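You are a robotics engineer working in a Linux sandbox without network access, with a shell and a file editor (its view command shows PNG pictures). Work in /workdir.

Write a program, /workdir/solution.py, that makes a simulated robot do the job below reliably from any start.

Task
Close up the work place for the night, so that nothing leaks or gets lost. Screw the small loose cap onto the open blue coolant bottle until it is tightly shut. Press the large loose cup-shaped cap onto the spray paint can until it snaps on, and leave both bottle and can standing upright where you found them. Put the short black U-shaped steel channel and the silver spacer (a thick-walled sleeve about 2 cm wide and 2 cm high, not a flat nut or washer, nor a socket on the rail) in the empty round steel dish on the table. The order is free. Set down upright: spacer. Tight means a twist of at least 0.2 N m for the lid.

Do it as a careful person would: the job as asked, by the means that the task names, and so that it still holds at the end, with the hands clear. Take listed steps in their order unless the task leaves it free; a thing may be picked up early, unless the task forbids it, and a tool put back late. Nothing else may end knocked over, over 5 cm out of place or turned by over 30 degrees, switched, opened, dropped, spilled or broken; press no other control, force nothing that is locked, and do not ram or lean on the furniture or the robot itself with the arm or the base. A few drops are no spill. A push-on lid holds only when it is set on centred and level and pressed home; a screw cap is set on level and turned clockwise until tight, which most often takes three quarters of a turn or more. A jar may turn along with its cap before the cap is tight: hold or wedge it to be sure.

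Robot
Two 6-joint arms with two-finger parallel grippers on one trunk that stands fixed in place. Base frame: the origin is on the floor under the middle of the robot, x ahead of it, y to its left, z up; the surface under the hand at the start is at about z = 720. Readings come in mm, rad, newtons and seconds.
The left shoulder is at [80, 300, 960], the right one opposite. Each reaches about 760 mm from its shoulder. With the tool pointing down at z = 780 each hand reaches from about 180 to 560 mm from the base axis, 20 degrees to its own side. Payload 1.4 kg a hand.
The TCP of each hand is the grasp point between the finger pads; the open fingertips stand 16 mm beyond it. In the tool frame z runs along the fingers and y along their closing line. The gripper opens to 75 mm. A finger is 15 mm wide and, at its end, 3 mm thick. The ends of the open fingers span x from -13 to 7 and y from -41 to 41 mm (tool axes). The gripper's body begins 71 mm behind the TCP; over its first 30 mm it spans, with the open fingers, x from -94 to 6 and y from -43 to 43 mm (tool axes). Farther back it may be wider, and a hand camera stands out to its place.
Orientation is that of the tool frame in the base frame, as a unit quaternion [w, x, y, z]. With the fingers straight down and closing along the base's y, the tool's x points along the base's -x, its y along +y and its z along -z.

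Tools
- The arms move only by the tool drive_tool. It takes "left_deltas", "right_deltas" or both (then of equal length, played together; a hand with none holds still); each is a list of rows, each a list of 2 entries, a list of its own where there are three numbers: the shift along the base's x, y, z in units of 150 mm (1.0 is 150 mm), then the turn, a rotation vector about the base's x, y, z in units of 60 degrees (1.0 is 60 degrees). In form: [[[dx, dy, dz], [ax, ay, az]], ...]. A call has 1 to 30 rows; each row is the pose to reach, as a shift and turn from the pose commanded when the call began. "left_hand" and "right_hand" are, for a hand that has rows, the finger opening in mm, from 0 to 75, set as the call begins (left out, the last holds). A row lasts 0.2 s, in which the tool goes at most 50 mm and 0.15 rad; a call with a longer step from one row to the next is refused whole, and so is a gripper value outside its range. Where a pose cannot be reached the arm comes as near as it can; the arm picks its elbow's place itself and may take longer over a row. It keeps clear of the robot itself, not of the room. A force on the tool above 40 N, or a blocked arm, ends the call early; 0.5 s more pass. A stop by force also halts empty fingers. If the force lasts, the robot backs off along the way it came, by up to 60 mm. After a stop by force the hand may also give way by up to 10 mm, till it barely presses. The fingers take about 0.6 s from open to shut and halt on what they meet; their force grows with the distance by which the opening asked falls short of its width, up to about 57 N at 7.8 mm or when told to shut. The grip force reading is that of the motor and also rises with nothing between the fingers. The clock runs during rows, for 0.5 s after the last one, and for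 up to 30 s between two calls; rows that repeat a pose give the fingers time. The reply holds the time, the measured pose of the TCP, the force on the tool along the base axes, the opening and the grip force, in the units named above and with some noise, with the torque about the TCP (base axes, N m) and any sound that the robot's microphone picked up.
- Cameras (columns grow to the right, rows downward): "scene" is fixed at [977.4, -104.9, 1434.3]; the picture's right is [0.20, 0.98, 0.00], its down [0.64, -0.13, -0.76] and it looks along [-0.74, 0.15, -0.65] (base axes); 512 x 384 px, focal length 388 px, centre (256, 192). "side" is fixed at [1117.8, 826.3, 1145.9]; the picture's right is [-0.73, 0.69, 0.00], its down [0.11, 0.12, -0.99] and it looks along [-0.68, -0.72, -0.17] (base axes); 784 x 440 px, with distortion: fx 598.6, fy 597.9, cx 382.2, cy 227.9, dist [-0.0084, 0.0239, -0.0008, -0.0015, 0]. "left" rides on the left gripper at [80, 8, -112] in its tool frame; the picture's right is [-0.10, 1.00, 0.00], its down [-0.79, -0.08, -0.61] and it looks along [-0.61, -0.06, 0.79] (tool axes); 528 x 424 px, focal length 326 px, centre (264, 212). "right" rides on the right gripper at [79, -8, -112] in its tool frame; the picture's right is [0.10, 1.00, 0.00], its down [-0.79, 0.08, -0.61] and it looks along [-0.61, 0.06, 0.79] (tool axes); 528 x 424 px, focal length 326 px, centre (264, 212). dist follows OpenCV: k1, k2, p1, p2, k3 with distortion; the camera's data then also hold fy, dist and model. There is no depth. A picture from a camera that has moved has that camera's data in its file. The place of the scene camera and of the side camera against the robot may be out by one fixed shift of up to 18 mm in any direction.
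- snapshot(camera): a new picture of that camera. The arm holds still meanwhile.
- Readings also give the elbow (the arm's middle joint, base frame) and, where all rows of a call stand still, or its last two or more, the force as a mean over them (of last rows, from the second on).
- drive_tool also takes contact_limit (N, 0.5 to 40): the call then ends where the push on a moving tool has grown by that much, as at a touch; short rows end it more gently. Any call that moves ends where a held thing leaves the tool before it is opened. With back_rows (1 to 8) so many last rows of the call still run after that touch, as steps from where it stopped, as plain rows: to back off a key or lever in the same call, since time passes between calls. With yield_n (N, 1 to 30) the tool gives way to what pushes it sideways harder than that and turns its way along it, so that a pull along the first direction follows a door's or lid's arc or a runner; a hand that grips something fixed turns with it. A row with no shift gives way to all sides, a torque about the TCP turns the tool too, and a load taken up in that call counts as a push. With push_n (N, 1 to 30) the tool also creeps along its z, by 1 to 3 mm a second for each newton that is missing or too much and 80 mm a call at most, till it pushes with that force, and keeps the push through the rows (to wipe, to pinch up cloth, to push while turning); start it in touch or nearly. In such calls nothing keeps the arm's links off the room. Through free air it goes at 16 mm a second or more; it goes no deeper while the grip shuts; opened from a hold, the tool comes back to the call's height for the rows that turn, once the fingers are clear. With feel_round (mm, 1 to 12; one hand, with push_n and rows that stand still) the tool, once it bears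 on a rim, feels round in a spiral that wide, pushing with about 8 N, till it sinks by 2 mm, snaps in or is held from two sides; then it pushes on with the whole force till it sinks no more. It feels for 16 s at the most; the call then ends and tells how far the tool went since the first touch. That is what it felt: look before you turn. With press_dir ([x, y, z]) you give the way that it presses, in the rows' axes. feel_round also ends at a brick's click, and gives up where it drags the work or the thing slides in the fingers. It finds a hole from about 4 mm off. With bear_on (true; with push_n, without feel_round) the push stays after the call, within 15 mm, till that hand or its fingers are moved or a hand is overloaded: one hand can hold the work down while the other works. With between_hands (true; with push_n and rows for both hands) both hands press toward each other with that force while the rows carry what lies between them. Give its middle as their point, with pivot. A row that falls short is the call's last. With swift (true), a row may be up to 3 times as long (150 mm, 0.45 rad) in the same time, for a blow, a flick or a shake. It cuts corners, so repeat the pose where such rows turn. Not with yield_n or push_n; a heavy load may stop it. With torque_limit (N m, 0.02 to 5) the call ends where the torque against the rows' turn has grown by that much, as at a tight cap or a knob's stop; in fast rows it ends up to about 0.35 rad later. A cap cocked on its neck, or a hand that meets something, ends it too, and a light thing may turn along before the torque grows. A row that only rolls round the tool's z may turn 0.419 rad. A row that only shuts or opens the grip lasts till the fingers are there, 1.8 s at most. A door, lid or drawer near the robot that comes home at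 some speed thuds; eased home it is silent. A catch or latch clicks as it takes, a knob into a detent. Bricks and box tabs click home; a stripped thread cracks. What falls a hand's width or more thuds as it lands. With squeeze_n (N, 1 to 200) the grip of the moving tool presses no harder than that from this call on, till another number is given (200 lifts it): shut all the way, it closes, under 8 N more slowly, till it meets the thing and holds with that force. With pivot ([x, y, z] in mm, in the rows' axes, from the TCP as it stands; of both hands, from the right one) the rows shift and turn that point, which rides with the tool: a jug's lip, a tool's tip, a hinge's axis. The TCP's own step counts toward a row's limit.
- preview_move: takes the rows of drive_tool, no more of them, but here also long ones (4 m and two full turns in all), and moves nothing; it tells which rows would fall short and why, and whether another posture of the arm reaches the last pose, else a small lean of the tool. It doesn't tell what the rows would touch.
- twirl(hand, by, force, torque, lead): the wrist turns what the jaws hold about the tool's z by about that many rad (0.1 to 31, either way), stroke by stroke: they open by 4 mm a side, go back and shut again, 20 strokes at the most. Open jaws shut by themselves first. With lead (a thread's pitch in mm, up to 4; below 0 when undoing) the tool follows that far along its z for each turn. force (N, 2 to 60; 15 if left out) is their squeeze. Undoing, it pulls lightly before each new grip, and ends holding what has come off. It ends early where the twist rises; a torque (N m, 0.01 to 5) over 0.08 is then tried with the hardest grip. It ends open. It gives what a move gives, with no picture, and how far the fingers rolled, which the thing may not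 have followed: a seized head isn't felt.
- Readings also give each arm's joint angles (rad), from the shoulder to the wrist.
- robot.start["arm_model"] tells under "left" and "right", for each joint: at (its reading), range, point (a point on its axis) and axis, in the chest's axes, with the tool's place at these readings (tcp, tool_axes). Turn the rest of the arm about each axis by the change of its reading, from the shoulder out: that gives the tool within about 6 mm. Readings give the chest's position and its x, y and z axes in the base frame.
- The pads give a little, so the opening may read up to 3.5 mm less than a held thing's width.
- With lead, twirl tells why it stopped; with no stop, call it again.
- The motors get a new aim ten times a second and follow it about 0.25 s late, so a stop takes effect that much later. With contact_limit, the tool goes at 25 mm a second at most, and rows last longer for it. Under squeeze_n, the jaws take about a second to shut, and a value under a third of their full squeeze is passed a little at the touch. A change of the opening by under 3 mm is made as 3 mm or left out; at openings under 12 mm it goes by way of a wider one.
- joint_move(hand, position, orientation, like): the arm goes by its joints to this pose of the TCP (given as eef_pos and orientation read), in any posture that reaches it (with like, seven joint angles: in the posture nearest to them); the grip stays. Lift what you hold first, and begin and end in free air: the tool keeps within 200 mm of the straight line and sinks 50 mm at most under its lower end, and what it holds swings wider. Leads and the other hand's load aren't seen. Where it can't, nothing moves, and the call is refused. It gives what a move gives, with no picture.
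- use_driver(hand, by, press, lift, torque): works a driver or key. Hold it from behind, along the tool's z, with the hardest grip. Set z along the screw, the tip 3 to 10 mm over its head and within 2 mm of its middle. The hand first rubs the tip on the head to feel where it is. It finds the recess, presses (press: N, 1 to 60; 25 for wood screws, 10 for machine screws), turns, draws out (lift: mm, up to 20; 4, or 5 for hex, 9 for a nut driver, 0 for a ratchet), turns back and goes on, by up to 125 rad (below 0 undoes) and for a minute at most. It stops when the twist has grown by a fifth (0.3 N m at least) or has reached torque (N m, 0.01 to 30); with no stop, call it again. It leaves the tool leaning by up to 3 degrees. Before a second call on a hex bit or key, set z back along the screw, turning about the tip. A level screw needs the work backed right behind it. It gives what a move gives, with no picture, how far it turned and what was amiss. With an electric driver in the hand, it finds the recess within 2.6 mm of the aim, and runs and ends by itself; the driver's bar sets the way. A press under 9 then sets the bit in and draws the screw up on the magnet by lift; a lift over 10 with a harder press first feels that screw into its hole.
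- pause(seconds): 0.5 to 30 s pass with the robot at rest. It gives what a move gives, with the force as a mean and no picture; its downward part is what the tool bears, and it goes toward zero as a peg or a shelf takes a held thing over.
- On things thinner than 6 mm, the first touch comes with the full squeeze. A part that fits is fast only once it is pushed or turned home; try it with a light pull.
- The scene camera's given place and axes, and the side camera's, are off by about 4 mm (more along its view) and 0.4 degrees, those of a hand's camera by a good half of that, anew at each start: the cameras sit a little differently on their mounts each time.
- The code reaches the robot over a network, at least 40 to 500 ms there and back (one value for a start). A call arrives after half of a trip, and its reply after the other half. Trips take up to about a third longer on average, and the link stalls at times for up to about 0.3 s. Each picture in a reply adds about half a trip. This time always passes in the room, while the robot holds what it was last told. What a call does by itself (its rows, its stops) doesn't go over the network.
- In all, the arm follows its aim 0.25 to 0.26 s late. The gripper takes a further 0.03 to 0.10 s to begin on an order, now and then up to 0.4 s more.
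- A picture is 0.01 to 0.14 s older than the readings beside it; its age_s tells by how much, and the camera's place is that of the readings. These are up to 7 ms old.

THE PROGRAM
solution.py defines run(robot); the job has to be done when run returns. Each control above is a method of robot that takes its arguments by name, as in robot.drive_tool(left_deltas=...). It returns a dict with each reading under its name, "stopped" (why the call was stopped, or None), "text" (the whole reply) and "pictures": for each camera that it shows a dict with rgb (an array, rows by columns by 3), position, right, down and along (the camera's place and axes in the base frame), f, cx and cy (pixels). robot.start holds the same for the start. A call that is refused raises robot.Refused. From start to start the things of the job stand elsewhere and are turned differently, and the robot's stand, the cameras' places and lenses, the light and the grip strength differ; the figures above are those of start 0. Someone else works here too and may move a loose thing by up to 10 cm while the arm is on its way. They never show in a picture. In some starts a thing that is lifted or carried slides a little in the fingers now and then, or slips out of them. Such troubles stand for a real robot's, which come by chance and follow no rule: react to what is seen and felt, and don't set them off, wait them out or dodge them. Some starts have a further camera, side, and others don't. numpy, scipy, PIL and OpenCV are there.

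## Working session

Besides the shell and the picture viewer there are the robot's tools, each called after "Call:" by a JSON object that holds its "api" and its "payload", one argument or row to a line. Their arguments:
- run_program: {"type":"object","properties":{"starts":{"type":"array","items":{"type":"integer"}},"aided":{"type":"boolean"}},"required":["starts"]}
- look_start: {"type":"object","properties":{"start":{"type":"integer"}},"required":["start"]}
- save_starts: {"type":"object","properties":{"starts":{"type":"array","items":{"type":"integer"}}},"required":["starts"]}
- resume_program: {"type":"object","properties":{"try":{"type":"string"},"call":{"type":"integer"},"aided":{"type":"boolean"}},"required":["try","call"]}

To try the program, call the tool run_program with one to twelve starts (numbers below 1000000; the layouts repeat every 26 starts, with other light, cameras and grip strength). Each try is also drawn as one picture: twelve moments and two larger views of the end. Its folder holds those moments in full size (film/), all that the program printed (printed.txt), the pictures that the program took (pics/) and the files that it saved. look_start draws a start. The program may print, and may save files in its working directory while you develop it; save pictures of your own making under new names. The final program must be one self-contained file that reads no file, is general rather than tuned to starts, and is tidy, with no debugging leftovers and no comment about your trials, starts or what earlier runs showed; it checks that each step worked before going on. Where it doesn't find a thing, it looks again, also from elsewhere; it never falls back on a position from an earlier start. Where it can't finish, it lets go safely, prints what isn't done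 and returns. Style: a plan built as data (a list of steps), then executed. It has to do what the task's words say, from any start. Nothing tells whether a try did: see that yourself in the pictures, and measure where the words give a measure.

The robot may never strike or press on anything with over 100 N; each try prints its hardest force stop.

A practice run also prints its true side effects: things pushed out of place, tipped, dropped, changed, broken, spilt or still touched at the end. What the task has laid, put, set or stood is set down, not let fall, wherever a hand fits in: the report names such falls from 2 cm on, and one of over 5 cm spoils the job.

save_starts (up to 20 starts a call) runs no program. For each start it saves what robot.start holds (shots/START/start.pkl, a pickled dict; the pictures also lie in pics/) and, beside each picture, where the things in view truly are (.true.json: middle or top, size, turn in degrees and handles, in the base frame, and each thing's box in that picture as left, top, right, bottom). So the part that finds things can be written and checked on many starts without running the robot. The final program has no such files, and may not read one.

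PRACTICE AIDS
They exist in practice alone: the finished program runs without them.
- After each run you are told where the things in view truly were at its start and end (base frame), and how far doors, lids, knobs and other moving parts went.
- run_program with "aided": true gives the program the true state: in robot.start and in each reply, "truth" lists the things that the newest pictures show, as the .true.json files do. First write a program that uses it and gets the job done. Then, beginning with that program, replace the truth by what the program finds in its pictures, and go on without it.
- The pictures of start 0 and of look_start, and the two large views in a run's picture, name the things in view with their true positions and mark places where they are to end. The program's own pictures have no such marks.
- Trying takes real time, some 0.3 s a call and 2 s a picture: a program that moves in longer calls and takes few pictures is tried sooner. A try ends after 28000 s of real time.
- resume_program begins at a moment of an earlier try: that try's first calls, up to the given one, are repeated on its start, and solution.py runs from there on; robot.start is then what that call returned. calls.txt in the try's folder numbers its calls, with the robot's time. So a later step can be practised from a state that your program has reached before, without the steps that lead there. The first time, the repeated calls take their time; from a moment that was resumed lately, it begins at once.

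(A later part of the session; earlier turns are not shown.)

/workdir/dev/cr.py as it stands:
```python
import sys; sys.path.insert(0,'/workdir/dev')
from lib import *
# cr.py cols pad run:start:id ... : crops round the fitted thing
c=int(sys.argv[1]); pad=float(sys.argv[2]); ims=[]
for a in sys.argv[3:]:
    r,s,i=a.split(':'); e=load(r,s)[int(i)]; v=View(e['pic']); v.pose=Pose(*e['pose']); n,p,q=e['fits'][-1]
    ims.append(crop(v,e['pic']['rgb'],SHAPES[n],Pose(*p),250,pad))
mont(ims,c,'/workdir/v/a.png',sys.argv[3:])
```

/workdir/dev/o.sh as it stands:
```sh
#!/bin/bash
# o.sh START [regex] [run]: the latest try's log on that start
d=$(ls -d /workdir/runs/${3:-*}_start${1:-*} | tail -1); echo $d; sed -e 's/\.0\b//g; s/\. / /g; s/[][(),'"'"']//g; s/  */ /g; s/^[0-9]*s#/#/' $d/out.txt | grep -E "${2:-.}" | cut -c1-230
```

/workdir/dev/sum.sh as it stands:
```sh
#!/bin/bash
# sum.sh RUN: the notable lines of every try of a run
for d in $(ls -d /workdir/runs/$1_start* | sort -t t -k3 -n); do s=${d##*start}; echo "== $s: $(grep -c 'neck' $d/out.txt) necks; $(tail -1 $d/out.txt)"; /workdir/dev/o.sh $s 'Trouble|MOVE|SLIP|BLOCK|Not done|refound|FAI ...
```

Call:
{"api": "run_program", "payload": {
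  "starts": [4,6,9,1,5,10,11,12,13,14],
  "aided": true
}}

```text
start 4: the program ran to its end; ended at 477 s after 232 calls; force stops 0; side effects: none; picture: runs/033_start4/film.png
truly, at the start (base frame, mm): coolant bottle middle [460.0, 258.0, 831.0], turned 70.0 degrees; spray can middle [407.0, -211.0, 809.0], turned -79.0 degrees; steel channel middle [375.0, -77.0, 733.0], turned 57.0 degrees; dish top [543.0, -35.0, 734.0], turned 120.0 degrees; steel spacer middle [483.0, 145.0, 730.0], turned 60.0 degrees; lid middle [520.0, -220.0, 746.0], turned -90.0 degrees; cross screwdriver middle [615.0, -400.0, 735.0], turned -86.0 degrees; lid middle [540.0, 200.0, 731.0], turned -90.0 degrees; flat screwdriver middle [665.0, -420.0, 735.0], turned -83.0 degrees; washer middle [600.0, 290.0, 721.0], turned -90.0 degrees; steel parts dish middle [543.0, -35.0, 741.0], turned 120.0 degrees; washer middle [600.0, 350.0, 721.0], turned -90.0 degrees; washer middle [608.0, 320.0, 721.0], turned -90.0 degrees; nut middle [607.0, 454.0, 724.0], turned -40.0 degrees; nut middle [601.0, 482.0, 724.0], turned -65.0 degrees; sponge middle [750.0, -330.0, 736.0]
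truly, at the end (base frame, mm): coolant bottle middle [462.0, 260.0, 832.0], turned 70.0 degrees; spray can middle [407.0, -211.0, 809.0], turned -79.0 degrees; steel channel middle [568.0, -46.0, 747.0], turned 55.0 degrees; dish top [543.0, -35.0, 734.0], turned 120.0 degrees; steel spacer middle [516.0, -15.0, 744.0], turned 2.0 degrees; lid middle [407.0, -211.0, 893.0], turned -26.0 degrees; lid middle [462.0, 260.0, 936.0], turned 23.0 degrees; washer middle [600.0, 290.0, 721.0], turned -90.0 degrees; washer middle [600.0, 350.0, 721.0], turned -90.0 degrees; washer middle [608.0, 320.0, 721.0], turned -90.0 degrees; cross screwdriver middle [615.0, -400.0, 735.0], turned -86.0 degrees
truly, parts that move: pliers handle turns from 0 (shut) to 28 (open) degrees: 0 at the start, 0 to 0 on the way, 0 at the end

start 6: the program ran to its end; ended at 544 s after 250 calls; force stops 0; side effects: none; picture: runs/033_start6/film.png
truly, at the start (base frame, mm): coolant bottle middle [484.0, 101.0, 831.0], turned 119.0 degrees; spray can middle [499.0, -345.0, 809.0], turned -158.0 degrees; steel channel middle [480.0, -74.0, 733.0], turned -160.0 degrees; dish top [648.0, -108.0, 734.0], turned -149.0 degrees; steel spacer middle [505.0, -147.0, 730.0], turned 25.0 degrees; lid middle [620.0, -270.0, 746.0], turned -90.0 degrees; lid middle [640.0, 150.0, 731.0], turned -90.0 degrees; washer middle [700.0, 300.0, 721.0], turned -90.0 degrees; washer middle [700.0, 240.0, 721.0], turned -90.0 degrees; washer middle [708.0, 270.0, 721.0], turned -90.0 degrees; steel parts dish middle [648.0, -108.0, 741.0], turned -149.0 degrees; nut middle [707.0, 404.0, 724.0], turned -40.0 degrees; nut middle [701.0, 432.0, 724.0], turned -65.0 degrees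; nut middle [695.0, 460.0, 724.0], turned -90.0 degrees; cross screwdriver middle [715.0, -450.0, 735.0], turned -86.0 degrees; socket middle [712.0, 536.0, 742.0], turned -90.0 degrees
truly, at the end (base frame, mm): coolant bottle middle [488.0, 102.0, 831.0], turned 117.0 degrees; spray can middle [500.0, -345.0, 809.0], turned -159.0 degrees; steel channel middle [668.0, -102.0, 747.0], turned 108.0 degrees; dish top [648.0, -108.0, 734.0], turned -149.0 degrees; steel spacer middle [613.0, -121.0, 744.0], turned 21.0 degrees; lid middle [500.0, -345.0, 893.0], turned -84.0 degrees; lid middle [488.0, 102.0, 935.0], turned 99.0 degrees
truly, parts that move: pliers handle turns from 0 (shut) to 28 (open) degrees: 0 at the start, 0 to 0 on the way, 0 at the end

start 9: the program ran to its end; ended at 517 s after 247 calls; force stops 0; side effects: none; picture: runs/033_start9/film.png
truly, at the start (base frame, mm): coolant bottle middle [429.0, 255.0, 831.0], turned -178.0 degrees; spray can middle [543.0, -176.0, 809.0], turned 109.0 degrees; steel channel middle [432.0, -100.0, 733.0], turned -4.0 degrees; dish top [614.0, -26.0, 734.0], turned 179.0 degrees; steel spacer middle [475.0, -32.0, 730.0], turned -172.0 degrees; lid middle [570.0, -270.0, 746.0], turned -90.0 degrees; cross screwdriver middle [665.0, -450.0, 735.0], turned -86.0 degrees; lid middle [590.0, 150.0, 731.0], turned -90.0 degrees; steel parts dish middle [614.0, -26.0, 741.0], turned 179.0 degrees; flat screwdriver middle [715.0, -470.0, 735.0], turned -83.0 degrees; washer middle [650.0, 300.0, 721.0], turned -90.0 degrees; washer middle [658.0, 270.0, 721.0], turned -90.0 degrees; nut middle [657.0, 404.0, 724.0], turned -40.0 degrees; nut middle [651.0, 432.0, 724.0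], turned -65.0 degrees; nut middle [645.0, 460.0, 724.0], turned -90.0 degrees; sponge middle [800.0, -380.0, 736.0]
truly, at the end (base frame, mm): coolant bottle middle [425.0, 257.0, 832.0], turned -180.0 degrees; spray can middle [546.0, -176.0, 809.0], turned 111.0 degrees; steel channel middle [633.0, -18.0, 747.0], turned -63.0 degrees; dish top [614.0, -26.0, 734.0], turned 179.0 degrees; steel spacer middle [581.0, -45.0, 744.0], turned -149.0 degrees; lid middle [425.0, 257.0, 936.0], turned -34.0 degrees; lid middle [546.0, -176.0, 893.0], turned -154.0 degrees
truly, parts that move: pliers handle turns from 0 (shut) to 28 (open) degrees: 0 at the start, 0 to 0 on the way, 0 at the end

start 1: the program ran to its end; ended at 435 s after 221 calls; force stops 0; side effects: none; picture: runs/033_start1/film.png
truly, at the start (base frame, mm): coolant bottle middle [396.0, 195.0, 831.0], turned -87.0 degrees; spray can middle [414.0, -266.0, 809.0], turned -64.0 degrees; steel channel middle [372.0, -70.0, 733.0], turned -92.0 degrees; dish top [542.0, 35.0, 734.0], turned -154.0 degrees; steel spacer middle [323.0, -40.0, 730.0], turned -88.0 degrees; lid middle [540.0, 200.0, 731.0], turned -90.0 degrees; washer middle [600.0, 290.0, 721.0], turned -90.0 degrees; lid middle [520.0, -220.0, 746.0], turned -90.0 degrees; washer middle [600.0, 350.0, 721.0], turned -90.0 degrees; washer middle [608.0, 320.0, 721.0], turned -90.0 degrees; nut middle [607.0, 454.0, 724.0], turned -40.0 degrees; nut middle [601.0, 482.0, 724.0], turned -65.0 degrees; nut middle [595.0, 510.0, 724.0], turned -90.0 degrees; steel parts dish middle [542.0, 35.0, 741.0], turned -154.0 degrees; cross screwdriver middle [615.0, -400.0, 735.0], turned -86.0 degrees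; hex key middle [730.0, 430.0, 722.0], turned -140.0 degrees
truly, at the end (base frame, mm): coolant bottle middle [399.0, 197.0, 831.0], turned -91.0 degrees; spray can middle [414.0, -268.0, 809.0], turned -63.0 degrees; steel channel middle [561.0, 26.0, 747.0], turned -119.0 degrees; dish top [542.0, 35.0, 734.0], turned -154.0 degrees; steel spacer middle [525.0, 37.0, 744.0], turned -68.0 degrees; lid middle [399.0, 197.0, 935.0], turned 92.0 degrees; lid middle [414.0, -268.0, 893.0], turned -154.0 degrees; washer middle [600.0, 290.0, 721.0], turned -90.0 degrees; washer middle [600.0, 350.0, 721.0], turned -90.0 degrees; washer middle [608.0, 320.0, 721.0], turned -90.0 degrees; cross screwdriver middle [615.0, -400.0, 735.0], turned -86.0 degrees
truly, parts that move: pliers handle turns from 0 (shut) to 28 (open) degrees: 0 at the start, 0 to 0 on the way, 0 at the end

start 5: the program ran to its end; ended at 1182 s after 447 calls; force stops 0; side effects: spacer tipped; dish was pushed out of place; picture: runs/033_start5/film.png
truly, at the start (base frame, mm): coolant bottle middle [455.0, 316.0, 831.0], turned -120.0 degrees; spray can middle [471.0, -256.0, 809.0], turned 161.0 degrees; steel channel middle [402.0, -12.0, 733.0], turned -94.0 degrees; dish top [578.0, -39.0, 734.0], turned 163.0 degrees; steel spacer middle [418.0, 57.0, 730.0], turned 40.0 degrees; lid middle [570.0, -220.0, 746.0], turned -90.0 degrees; cross screwdriver middle [665.0, -400.0, 735.0], turned -86.0 degrees; steel parts dish middle [578.0, -39.0, 741.0], turned 163.0 degrees; nut middle [645.0, 510.0, 724.0], turned -90.0 degrees; flat screwdriver middle [715.0, -420.0, 735.0], turned -83.0 degrees; nut middle [651.0, 482.0, 724.0], turned -65.0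 degrees; nut middle [657.0, 454.0, 724.0], turned -40.0 degrees; insulating tape middle [675.0, -585.0, 729.0], turned -90.0 degrees
truly, at the end (base frame, mm): coolant bottle middle [457.0, 316.0, 831.0], turned -120.0 degrees; spray can middle [471.0, -256.0, 809.0], turned 161.0 degrees; steel channel middle [472.0, 44.0, 747.0], turned -83.0 degrees; dish top [481.0, 11.0, 734.0], turned 143.0 degrees; steel spacer middle [443.0, 43.0, 744.0], turned -169.0 degrees; lid middle [457.0, 316.0, 935.0], turned 13.0 degrees; lid middle [471.0, -256.0, 893.0], turned -63.0 degrees; steel parts dish middle [481.0, 11.0, 741.0], turned 143.0 degrees
truly, parts that move: pliers handle turns from 0 (shut) to 28 (open) degrees: 0 at the start, 0 to 0 on the way, 0 at the end; air valve lever turns from 0 (shut) to 90 (open) degrees: 0 at the start, 0 to 0 on the way, 0 at the end

start 10: the program ran to its end; ended at 549 s after 252 calls; force stops 0; side effects: none; picture: runs/033_start10/film.png
truly, at the start (base frame, mm): coolant bottle middle [478.0, 355.0, 831.0], turned -102.0 degrees; spray can middle [364.0, -166.0, 809.0], turned 15.0 degrees; steel channel middle [373.0, 43.0, 733.0], turned -67.0 degrees; dish top [552.0, -14.0, 734.0], turned 14.0 degrees; steel spacer middle [412.0, 113.0, 730.0], turned -25.0 degrees; lid middle [520.0, -170.0, 746.0], turned -90.0 degrees; cross screwdriver middle [615.0, -350.0, 735.0], turned -86.0 degrees; flat screwdriver middle [665.0, -370.0, 735.0], turned -83.0 degrees; nut middle [595.0, 560.0, 724.0], turned -90.0 degrees; nut middle [601.0, 532.0, 724.0], turned -65.0 degrees; nut middle [607.0, 504.0, 724.0], turned -40.0 degrees; socket middle [612.0, 636.0, 742.0], turned -90.0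 degrees; steel parts dish middle [552.0, -14.0, 741.0], turned 14.0 degrees; insulating tape middle [625.0, -535.0, 729.0], turned -90.0 degrees; socket middle [612.0, 669.0, 742.0], turned -90.0 degrees; socket middle [612.0, 702.0, 742.0], turned -90.0 degrees
truly, at the end (base frame, mm): coolant bottle middle [474.0, 353.0, 832.0], turned -104.0 degrees; spray can middle [364.0, -166.0, 809.0], turned 15.0 degrees; steel channel middle [573.0, -1.0, 747.0], turned -60.0 degrees; dish top [552.0, -14.0, 734.0], turned 14.0 degrees; steel spacer middle [529.0, -28.0, 744.0], turned -44.0 degrees; lid middle [364.0, -166.0, 893.0], turned -112.0 degrees; lid middle [474.0, 353.0, 936.0], turned 35.0 degrees; washer middle [600.0, 340.0, 721.0], turned -90.0 degrees; cross screwdriver middle [615.0, -350.0, 735.0], turned -86.0 degrees; washer middle [600.0, 400.0, 721.0], turned -90.0 degrees; washer middle [608.0, 370.0, 721.0], turned -90.0 degrees
truly, parts that move: pliers handle turns from 0 (shut) to 28 (open) degrees: 0 at the start, 0 to 0 on the way, 0 at the end

start 11: the program ran to its end; ended at 475 s after 212 calls; force stops 0; side effects: none; picture: runs/033_start11/film.png
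truly, at the start (base frame, mm): coolant bottle middle [423.0, 211.0, 831.0], turned 80.0 degrees; spray can middle [439.0, -339.0, 809.0], turned -37.0 degrees; steel channel middle [438.0, -139.0, 733.0], turned 16.0 degrees; dish top [611.0, -131.0, 734.0], turned -16.0 degrees; steel spacer middle [465.0, 45.0, 730.0], turned 125.0 degrees; lid middle [570.0, -270.0, 746.0], turned -90.0 degrees; lid middle [590.0, 150.0, 731.0], turned -90.0 degrees; washer middle [650.0, 300.0, 721.0], turned -90.0 degrees; steel parts dish middle [611.0, -131.0, 741.0], turned -16.0 degrees; washer middle [650.0, 240.0, 721.0], turned -90.0 degrees; washer middle [658.0, 270.0, 721.0], turned -90.0 degrees; cross screwdriver middle [665.0, -450.0, 735.0], turned -86.0 degrees
truly, at the end (base frame, mm): coolant bottle middle [431.0, 210.0, 832.0], turned 76.0 degrees; spray can middle [441.0, -339.0, 809.0], turned -37.0 degrees; steel channel middle [633.0, -124.0, 747.0], turned 106.0 degrees; dish top [611.0, -131.0, 734.0], turned -16.0 degrees; steel spacer middle [584.0, -141.0, 744.0], turned 101.0 degrees; lid middle [431.0, 210.0, 936.0], turned 90.0 degrees; lid middle [441.0, -339.0, 893.0], turned -175.0 degrees
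truly, parts that move: pliers handle turns from 0 (shut) to 28 (open) degrees: 0 at the start, 0 to 0 on the way, 0 at the end

start 12: the program ran to its end; ended at 1533 s after 661 calls; force stops 0; side effects: none; picture: runs/033_start12/film.png
truly, at the start (base frame, mm): coolant bottle middle [479.0, 306.0, 831.0], turned 96.0 degrees; spray can middle [393.0, -129.0, 809.0], turned -130.0 degrees; steel channel middle [345.0, 63.0, 733.0], turned 29.0 degrees; dish top [529.0, 36.0, 734.0], turned 15.0 degrees; steel spacer middle [401.0, -40.0, 730.0], turned 115.0 degrees; lid middle [520.0, -220.0, 746.0], turned -90.0 degrees; cross screwdriver middle [615.0, -400.0, 735.0], turned -86.0 degrees; flat screwdriver middle [665.0, -420.0, 735.0], turned -83.0 degrees; nut middle [595.0, 510.0, 724.0], turned -90.0 degrees; socket middle [612.0, 586.0, 742.0], turned -90.0 degrees; socket middle [612.0, 619.0, 742.0], turned -90.0 degrees; nut middle [601.0, 482.0, 724.0], turned -65.0 degrees; socket middle [612.0, 652.0, 742.0], turned -90.0 degrees; nut middle [607.0, 454.0, 724.0], turned -40.0 degrees; sponge middle [750.0, -330.0, 736.0]; bolt middle [665.0, 595.0, 729.0], turned -55.0 degrees
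truly, at the end (base frame, mm): coolant bottle middle [477.0, 303.0, 831.0], turned 97.0 degrees; spray can middle [394.0, -128.0, 809.0], turned -129.0 degrees; steel channel middle [548.0, 27.0, 747.0], turned 60.0 degrees; dish top [529.0, 36.0, 734.0], turned 15.0 degrees; steel spacer middle [467.0, -52.0, 730.0], turned 115.0 degrees; lid middle [477.0, 303.0, 935.0], turned 57.0 degrees; lid middle [394.0, -128.0, 893.0], turned -72.0 degrees; cross screwdriver middle [615.0, -400.0, 735.0], turned -86.0 degrees
truly, parts that move: pliers handle turns from 0 (shut) to 28 (open) degrees: 0 at the start, 0 to 0 on the way, 0 at the end

start 13: the program ran to its end; ended at 545 s after 277 calls; force stops 0; side effects: none; picture: runs/033_start13/film.png
truly, at the start (base frame, mm): coolant bottle middle [456.0, 276.0, 831.0], turned 108.0 degrees; spray can middle [359.0, -58.0, 809.0], turned -100.0 degrees; steel channel middle [409.0, 39.0, 733.0], turned -97.0 degrees; dish top [548.0, 121.0, 734.0], turned -178.0 degrees; steel spacer middle [404.0, 131.0, 730.0], turned 40.0 degrees; lid middle [520.0, -170.0, 746.0], turned -90.0 degrees; cross screwdriver middle [615.0, -350.0, 735.0], turned -86.0 degrees; lid middle [540.0, 250.0, 731.0], turned -90.0 degrees; flat screwdriver middle [665.0, -370.0, 735.0], turned -83.0 degrees; washer middle [600.0, 340.0, 721.0], turned -90.0 degrees; steel parts dish middle [548.0, 121.0, 741.0], turned -178.0 degrees; washer middle [608.0, 370.0, 721.0], turned -90.0 degrees; washer middle [600.0, 400.0, 721.0], turned -90.0 degrees; insulating tape middle [625.0, -535.0, 729.0], turned -90.0 degrees; sponge middle [750.0, -280.0, 736.0]; nut middle [607.0, 504.0, 724.0], turned -40.0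 degrees
truly, at the end (base frame, mm): coolant bottle middle [457.0, 276.0, 832.0], turned 110.0 degrees; spray can middle [359.0, -58.0, 809.0], turned -99.0 degrees; steel channel middle [566.0, 114.0, 747.0], turned -109.0 degrees; dish top [548.0, 121.0, 734.0], turned -178.0 degrees; steel spacer middle [516.0, 134.0, 744.0], turned 27.0 degrees; lid middle [457.0, 276.0, 936.0], turned 123.0 degrees; lid middle [359.0, -58.0, 893.0], turned -64.0 degrees; steel parts dish middle [548.0, 121.0, 741.0], turned -178.0 degrees; washer middle [600.0, 340.0, 721.0], turned -90.0 degrees; cross screwdriver middle [615.0, -350.0, 735.0], turned -86.0 degrees; washer middle [600.0, 400.0, 721.0], turned -90.0 degrees; washer middle [608.0, 370.0, 721.0], turned -90.0 degrees
truly, parts that move: pliers handle turns from 0 (shut) to 28 (open) degrees: 0 at the start, 0 to 0 on the way, 0 at the end

start 14: the program ran to its end; ended at 447 s after 205 calls; force stops 0; side effects: none; picture: runs/033_start14/film.png
truly, at the start (base frame, mm): coolant bottle middle [508.0, 254.0, 831.0], turned 25.0 degrees; spray can middle [414.0, -262.0, 809.0], turned -114.0 degrees; steel channel middle [408.0, -50.0, 733.0], turned 89.0 degrees; dish top [574.0, -81.0, 734.0], turned 26.0 degrees; steel spacer middle [515.0, 122.0, 730.0], turned -50.0 degrees; lid middle [570.0, -270.0, 746.0], turned -90.0 degrees; lid middle [590.0, 150.0, 731.0], turned -90.0 degrees; steel parts dish middle [574.0, -81.0, 741.0], turned 26.0 degrees; washer middle [650.0, 300.0, 721.0], turned -90.0 degrees; washer middle [650.0, 240.0, 721.0], turned -90.0 degrees; washer middle [658.0, 270.0, 721.0], turned -90.0 degrees; nut middle [657.0, 404.0, 724.0],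 turned -40.0 degrees; nut middle [651.0, 432.0, 724.0], turned -65.0 degrees; nut middle [645.0, 460.0, 724.0], turned -90.0 degrees; cross screwdriver middle [665.0, -450.0, 735.0], turned -86.0 degrees
truly, at the end (base frame, mm): coolant bottle middle [512.0, 255.0, 832.0], turned 25.0 degrees; spray can middle [414.0, -262.0, 809.0], turned -114.0 degrees; steel channel middle [594.0, -73.0, 747.0], turned 114.0 degrees; dish top [574.0, -81.0, 734.0], turned 26.0 degrees; steel spacer middle [549.0, -82.0, 744.0], turned -70.0 degrees; lid middle [414.0, -262.0, 893.0], turned -132.0 degrees; lid middle [512.0, 255.0, 936.0], turned 9.0 degrees
truly, parts that move: pliers handle turns from 0 (shut) to 28 (open) degrees: 0 at the start, 0 to 0 on the way, 0 at the end
```

```bash
cd /workdir; dev/sum.sh 033 6
```

```text
== 1: 3 necks; 434s#221 end; cpu 36
== 4: 6 necks; 476s#232 end; cpu 37
== 5: 3 necks; 1180s#447 end; cpu 311
Trouble in trying to stand the spacer in the dish: the right arm does not reach that far.
#74 21 look r spacer FAILED 445.4 61.3 720.9 y0 q0.34 s1.00 T443 43 731 y-169 t90
Trouble in trying to stand the spacer in the dish: the spacer is nowhere to be seen.
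#118 refound spacer 644 518.1 720 92 1 T443 43 731 y-169 t90
#122 43 look l spacer FAILED 692.4 609.1 722.8 y110 q0.50 s1.00 T443 43 731 y-169 t90
#136 refound spacer 449.4 47.9 720 10 1 T443 43 731 y-169 t90
== 6: 2 necks; 544s#250 end; cpu 45
#97 spot 481.9 100.3 720 43 MOVE
== 9: 2 necks; 517s#247 end; cpu 48
#101 spot 425.2 257 720 57 MOVE
== 10: 3 necks; 549s#252 end; cpu 44
#98 spot 432.9 358.5 720 60 MOVE
== 11: 2 necks; 474s#212 end; cpu 35
== 12: 2 necks; 1532s#661 end; cpu 459
#52 17 look l spacer FAILED 464.2 -55.2 721.4 y0 q0.33 s1.00 T467 -52 720 y115 t0
#66 refound spacer 464.3 -52.4 720 0 0 T467 -52 720 y115 t0
#71 26 look l spacer FAILED 464.4 -54.8 721.1 y0 q0.36 s1.00 T467 -52 720 y115 t0
#85 refound spacer 465.6 -49 720 0 0 T467 -52 720 y115 t0
#90 35 look l spacer FAILED 466.1 -50.3 724.4 y-0 q0.34 s1.00 T467 -52 720 y115 t0
#104 refound spacer 465.3 -51.7 720 0 0 T467 -52 720 y115 t0
== 13: 2 necks; 545s#277 end; cpu 56
Trouble in trying to stand the spacer in the dish: stopped in row 4 left hand: the held thing left the tool; the commanded pose is now the measured one.
#57 SLIP spacer at 402.8 136.4 752.3 T399 134 720 y37 t0 20 19 20
#76 refound spacer 399.9 139.1 720 0 0 T399 134 720 y37 t0
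#131 spot 414.9 278.6 720 58 MOVE
== 14: 2 necks; 446s#205 end; cpu 42
```

```bash
cd /workdir; dev/o.sh 5 . 033 | cut -c1-170 | awk '/look . spacer/{p=1} p' | head -48; dev/o.sh 12 . 033 | cut -c1-170 | awk '/spacer/{p=1} p' | grep spacer | head -12
```

```text
#45 15 look r spacer 415.4 69 723.9 y-0 q0.83 s1.00 T418 57 720 y40 t0
#49 16 look r spacer 415.2 67.7 725.6 y0 q0.82 s1.00 T418 57 720 y40 t0
#50 at spacer right h45 t20 l0 o50 -0.8 -0.5 0.1 T418 57 720 y40 t0
#54 17 load spacer pinch -0.9 -1 17.4 tilt20.9 q0.86 w18.9 411 62.7 753.5 T413 53 748 y41 t2
#57 18 load spacer pinch 0.2 0.4 17.8 tilt17.8 q0.75 w18.5 502.7 -73.5 792.2 T502 -77 787 y26 t2
#57 18 look r dish 575.3 -36 726.8 y-0 q0.79 s0.75 T578 -39 720 y163 t0
#60 19 load spacer pinch 0.4 0 21.9 tilt13.1 q0.78 w18.5 554.8 -46.7 757.1 T554 -53 753 y27 t1
Trouble in trying to stand the spacer in the dish: the right arm does not reach that far.
#65 20 load spacer pinch 0.3 0.3 21.8 tilt15 q0.77 w18.5 417.1 75.2 747.1 T419 67 742 y46 t2
#67 touch 13.5 T423 66 742 y45 t1
#67 release T423 66 742 y45 t1
#70 let go spacerT443 43 731 y-169 t90
#74 21 look r spacer FAILED 445.4 61.3 720.9 y0 q0.34 s1.00 T443 43 731 y-169 t90
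Trouble in trying to stand the spacer in the dish: the spacer is nowhere to be seen.
#118 refound spacer 644 518.1 720 92 1 T443 43 731 y-169 t90
#122 43 look l spacer FAILED 692.4 609.1 722.8 y110 q0.50 s1.00 T443 43 731 y-169 t90
#136 refound spacer 449.4 47.9 720 10 1 T443 43 731 y-169 t90
#139 51 look l spacer FAILED 509.7 -5.7 720.7 y109 q0.52 s1.00 T443 43 731 y-169 t90
#165 refound spacer 448.9 50 720 19 1 T443 43 731 y-169 t90
#168 66 look l spacer FAILED 464 -49.6 719.7 y103 q0.53 s1.00 T443 43 731 y-169 t90
#194 refound spacer 450 49.5 720 13 1 T443 43 731 y-169 t90
#197 81 look l spacer FAILED 512.7 -8.9 720 y111 q0.51 s1.00 T443 43 731 y-169 t90
#223 refound spacer 450.1 50.1 720 15 1 T443 43 731 y-169 t90
#226 96 look l spacer FAILED 515.5 -13.7 717.7 y113 q0.54 s1.00 T443 43 731 y-169 t90
#252 refound spacer 449.4 48.6 720 11 1 T443 43 731 y-169 t90
#255 111 look l spacer FAILED 450 -0.4 720.2 y98 q0.48 s1.00 T443 43 731 y-169 t90
#268 refound spacer 448.7 48.9 720 17 1 T443 43 731 y-169 t90
Trouble in trying to stand the spacer in the dish: the spacer could not be approached.
#275 119 look l spacer FAILED 511.9 -3.2 723.3 y115 q0.53 s1.00 T443 43 731 y-169 t90
Trouble in trying to stand the spacer in the dish: the spacer is nowhere to be seen.
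#310 135 look r cup 567.2 -220.5 724.2 y0 q0.73 s1.00 T 570 -220 720 y-90 t0
#313 136 look r cup 566.3 -213.9 724.5 y0 q0.68 s1.00 T 569 -214 720 y-90 t0
#315 at cup right h-21 t10 l0 o75 -1.8 -1.8 -2.7 T 569 -215 720 y-90 t0
#319 137 load cup pinch -2.1 -0.2 36.1 tilt9.3 q0.83 w65.1 563.1 -216.1 754.5 T 566 -217 750 y-90 t1
#323 138 load cup pinch -2 -0.2 36 tilt9.2 q0.77 w65.1 470.6 -256.8 943.4 T 472 -254 941 y-63 t0
#323 138 look r can 465.7 -260.1 719 y-0 q0.75 s0.60 T 471 -256 720 y161 t0
#329 | heard: snap
#329 press 16 2.8 1.8 -1.9 1.2 0.5 13.4 T 471 -256 867 y-63 t0
#330 press 21 2.7 1.6 -1.2 -3.6 -1.5 18.6 T 471 -256 867 y-63 t0
#331 press 0 3.6 0.9 3.6 -1.3 1.4 1.8 T 471 -256 867 y-63 t0
#331 release T 471 -256 867 y-63 t0
#334 let go cupT 471 -256 867 y-63 t0
#336 spot 452.4 319.1 720 63 stay
#340 140 look l cap 586.9 200.1 725.2 y-0 q0.94 s1.00 T590 200 720 y-90 t0
#344 141 look l cap 586.8 199.6 725.4 y-0 q0.94 s1.00 T590 200 720 y-90 t0
#345 at cap left h5 t20 l0 o68 -0.1 0.7 0.1 T590 200 720 y-90 t0
#349 142 load cap pinch -0.6 -0.4 17.1 tilt20.9 q0.92 w38.8 581.9 202.1 754.3 T585 202 748 y-90 t1
#352 143 load cap pinch 0 -0.4 16.4 tilt20.3 q0.95 w38.8 451.6 318.9 1001.3 T455 314 995 y-92 t1
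#17 survey 0.2 -0.5 0.1 -0.7 2 3.5 -1.8 2.1 3.1 0.1 -2.2 0.4 bottle477 308 can 389 -127 cap537 202 channel341 65 cup 517 -218 dish525 38 spacer397 -38
#45 15 look l spacer 466.2 -55 721.3 y-0 q0.71 s1.00 T467 -52 720 y115 t0
#49 16 look l spacer 466.5 -49.2 724.8 y0 q0.63 s1.00 T467 -52 720 y115 t0
#52 17 look l spacer FAILED 464.2 -55.2 721.4 y0 q0.33 s1.00 T467 -52 720 y115 t0
#66 refound spacer 464.3 -52.4 720 0 0 T467 -52 720 y115 t0
#69 25 look l spacer 465.3 -51.6 723.4 y0 q0.51 s1.00 T467 -52 720 y115 t0
#71 26 look l spacer FAILED 464.4 -54.8 721.1 y0 q0.36 s1.00 T467 -52 720 y115 t0
#85 refound spacer 465.6 -49 720 0 0 T467 -52 720 y115 t0
#88 34 look l spacer 464.8 -51.7 723.9 y0 q0.50 s1.00 T467 -52 720 y115 t0
#90 35 look l spacer FAILED 466.1 -50.3 724.4 y-0 q0.34 s1.00 T467 -52 720 y115 t0
#104 refound spacer 465.3 -51.7 720 0 0 T467 -52 720 y115 t0
#107 43 look l spacer FAILED 465.2 -51 724 y-0 q0.52 s1.00 T467 -52 720 y115 t0
```

```bash
cd /workdir; python dev/cr.py 4 3 33:12:15 33:12:16 33:12:17 33:12:26 33:12:25 33:12:35 33:5:19 33:5:18
```

```text
(no output)
```

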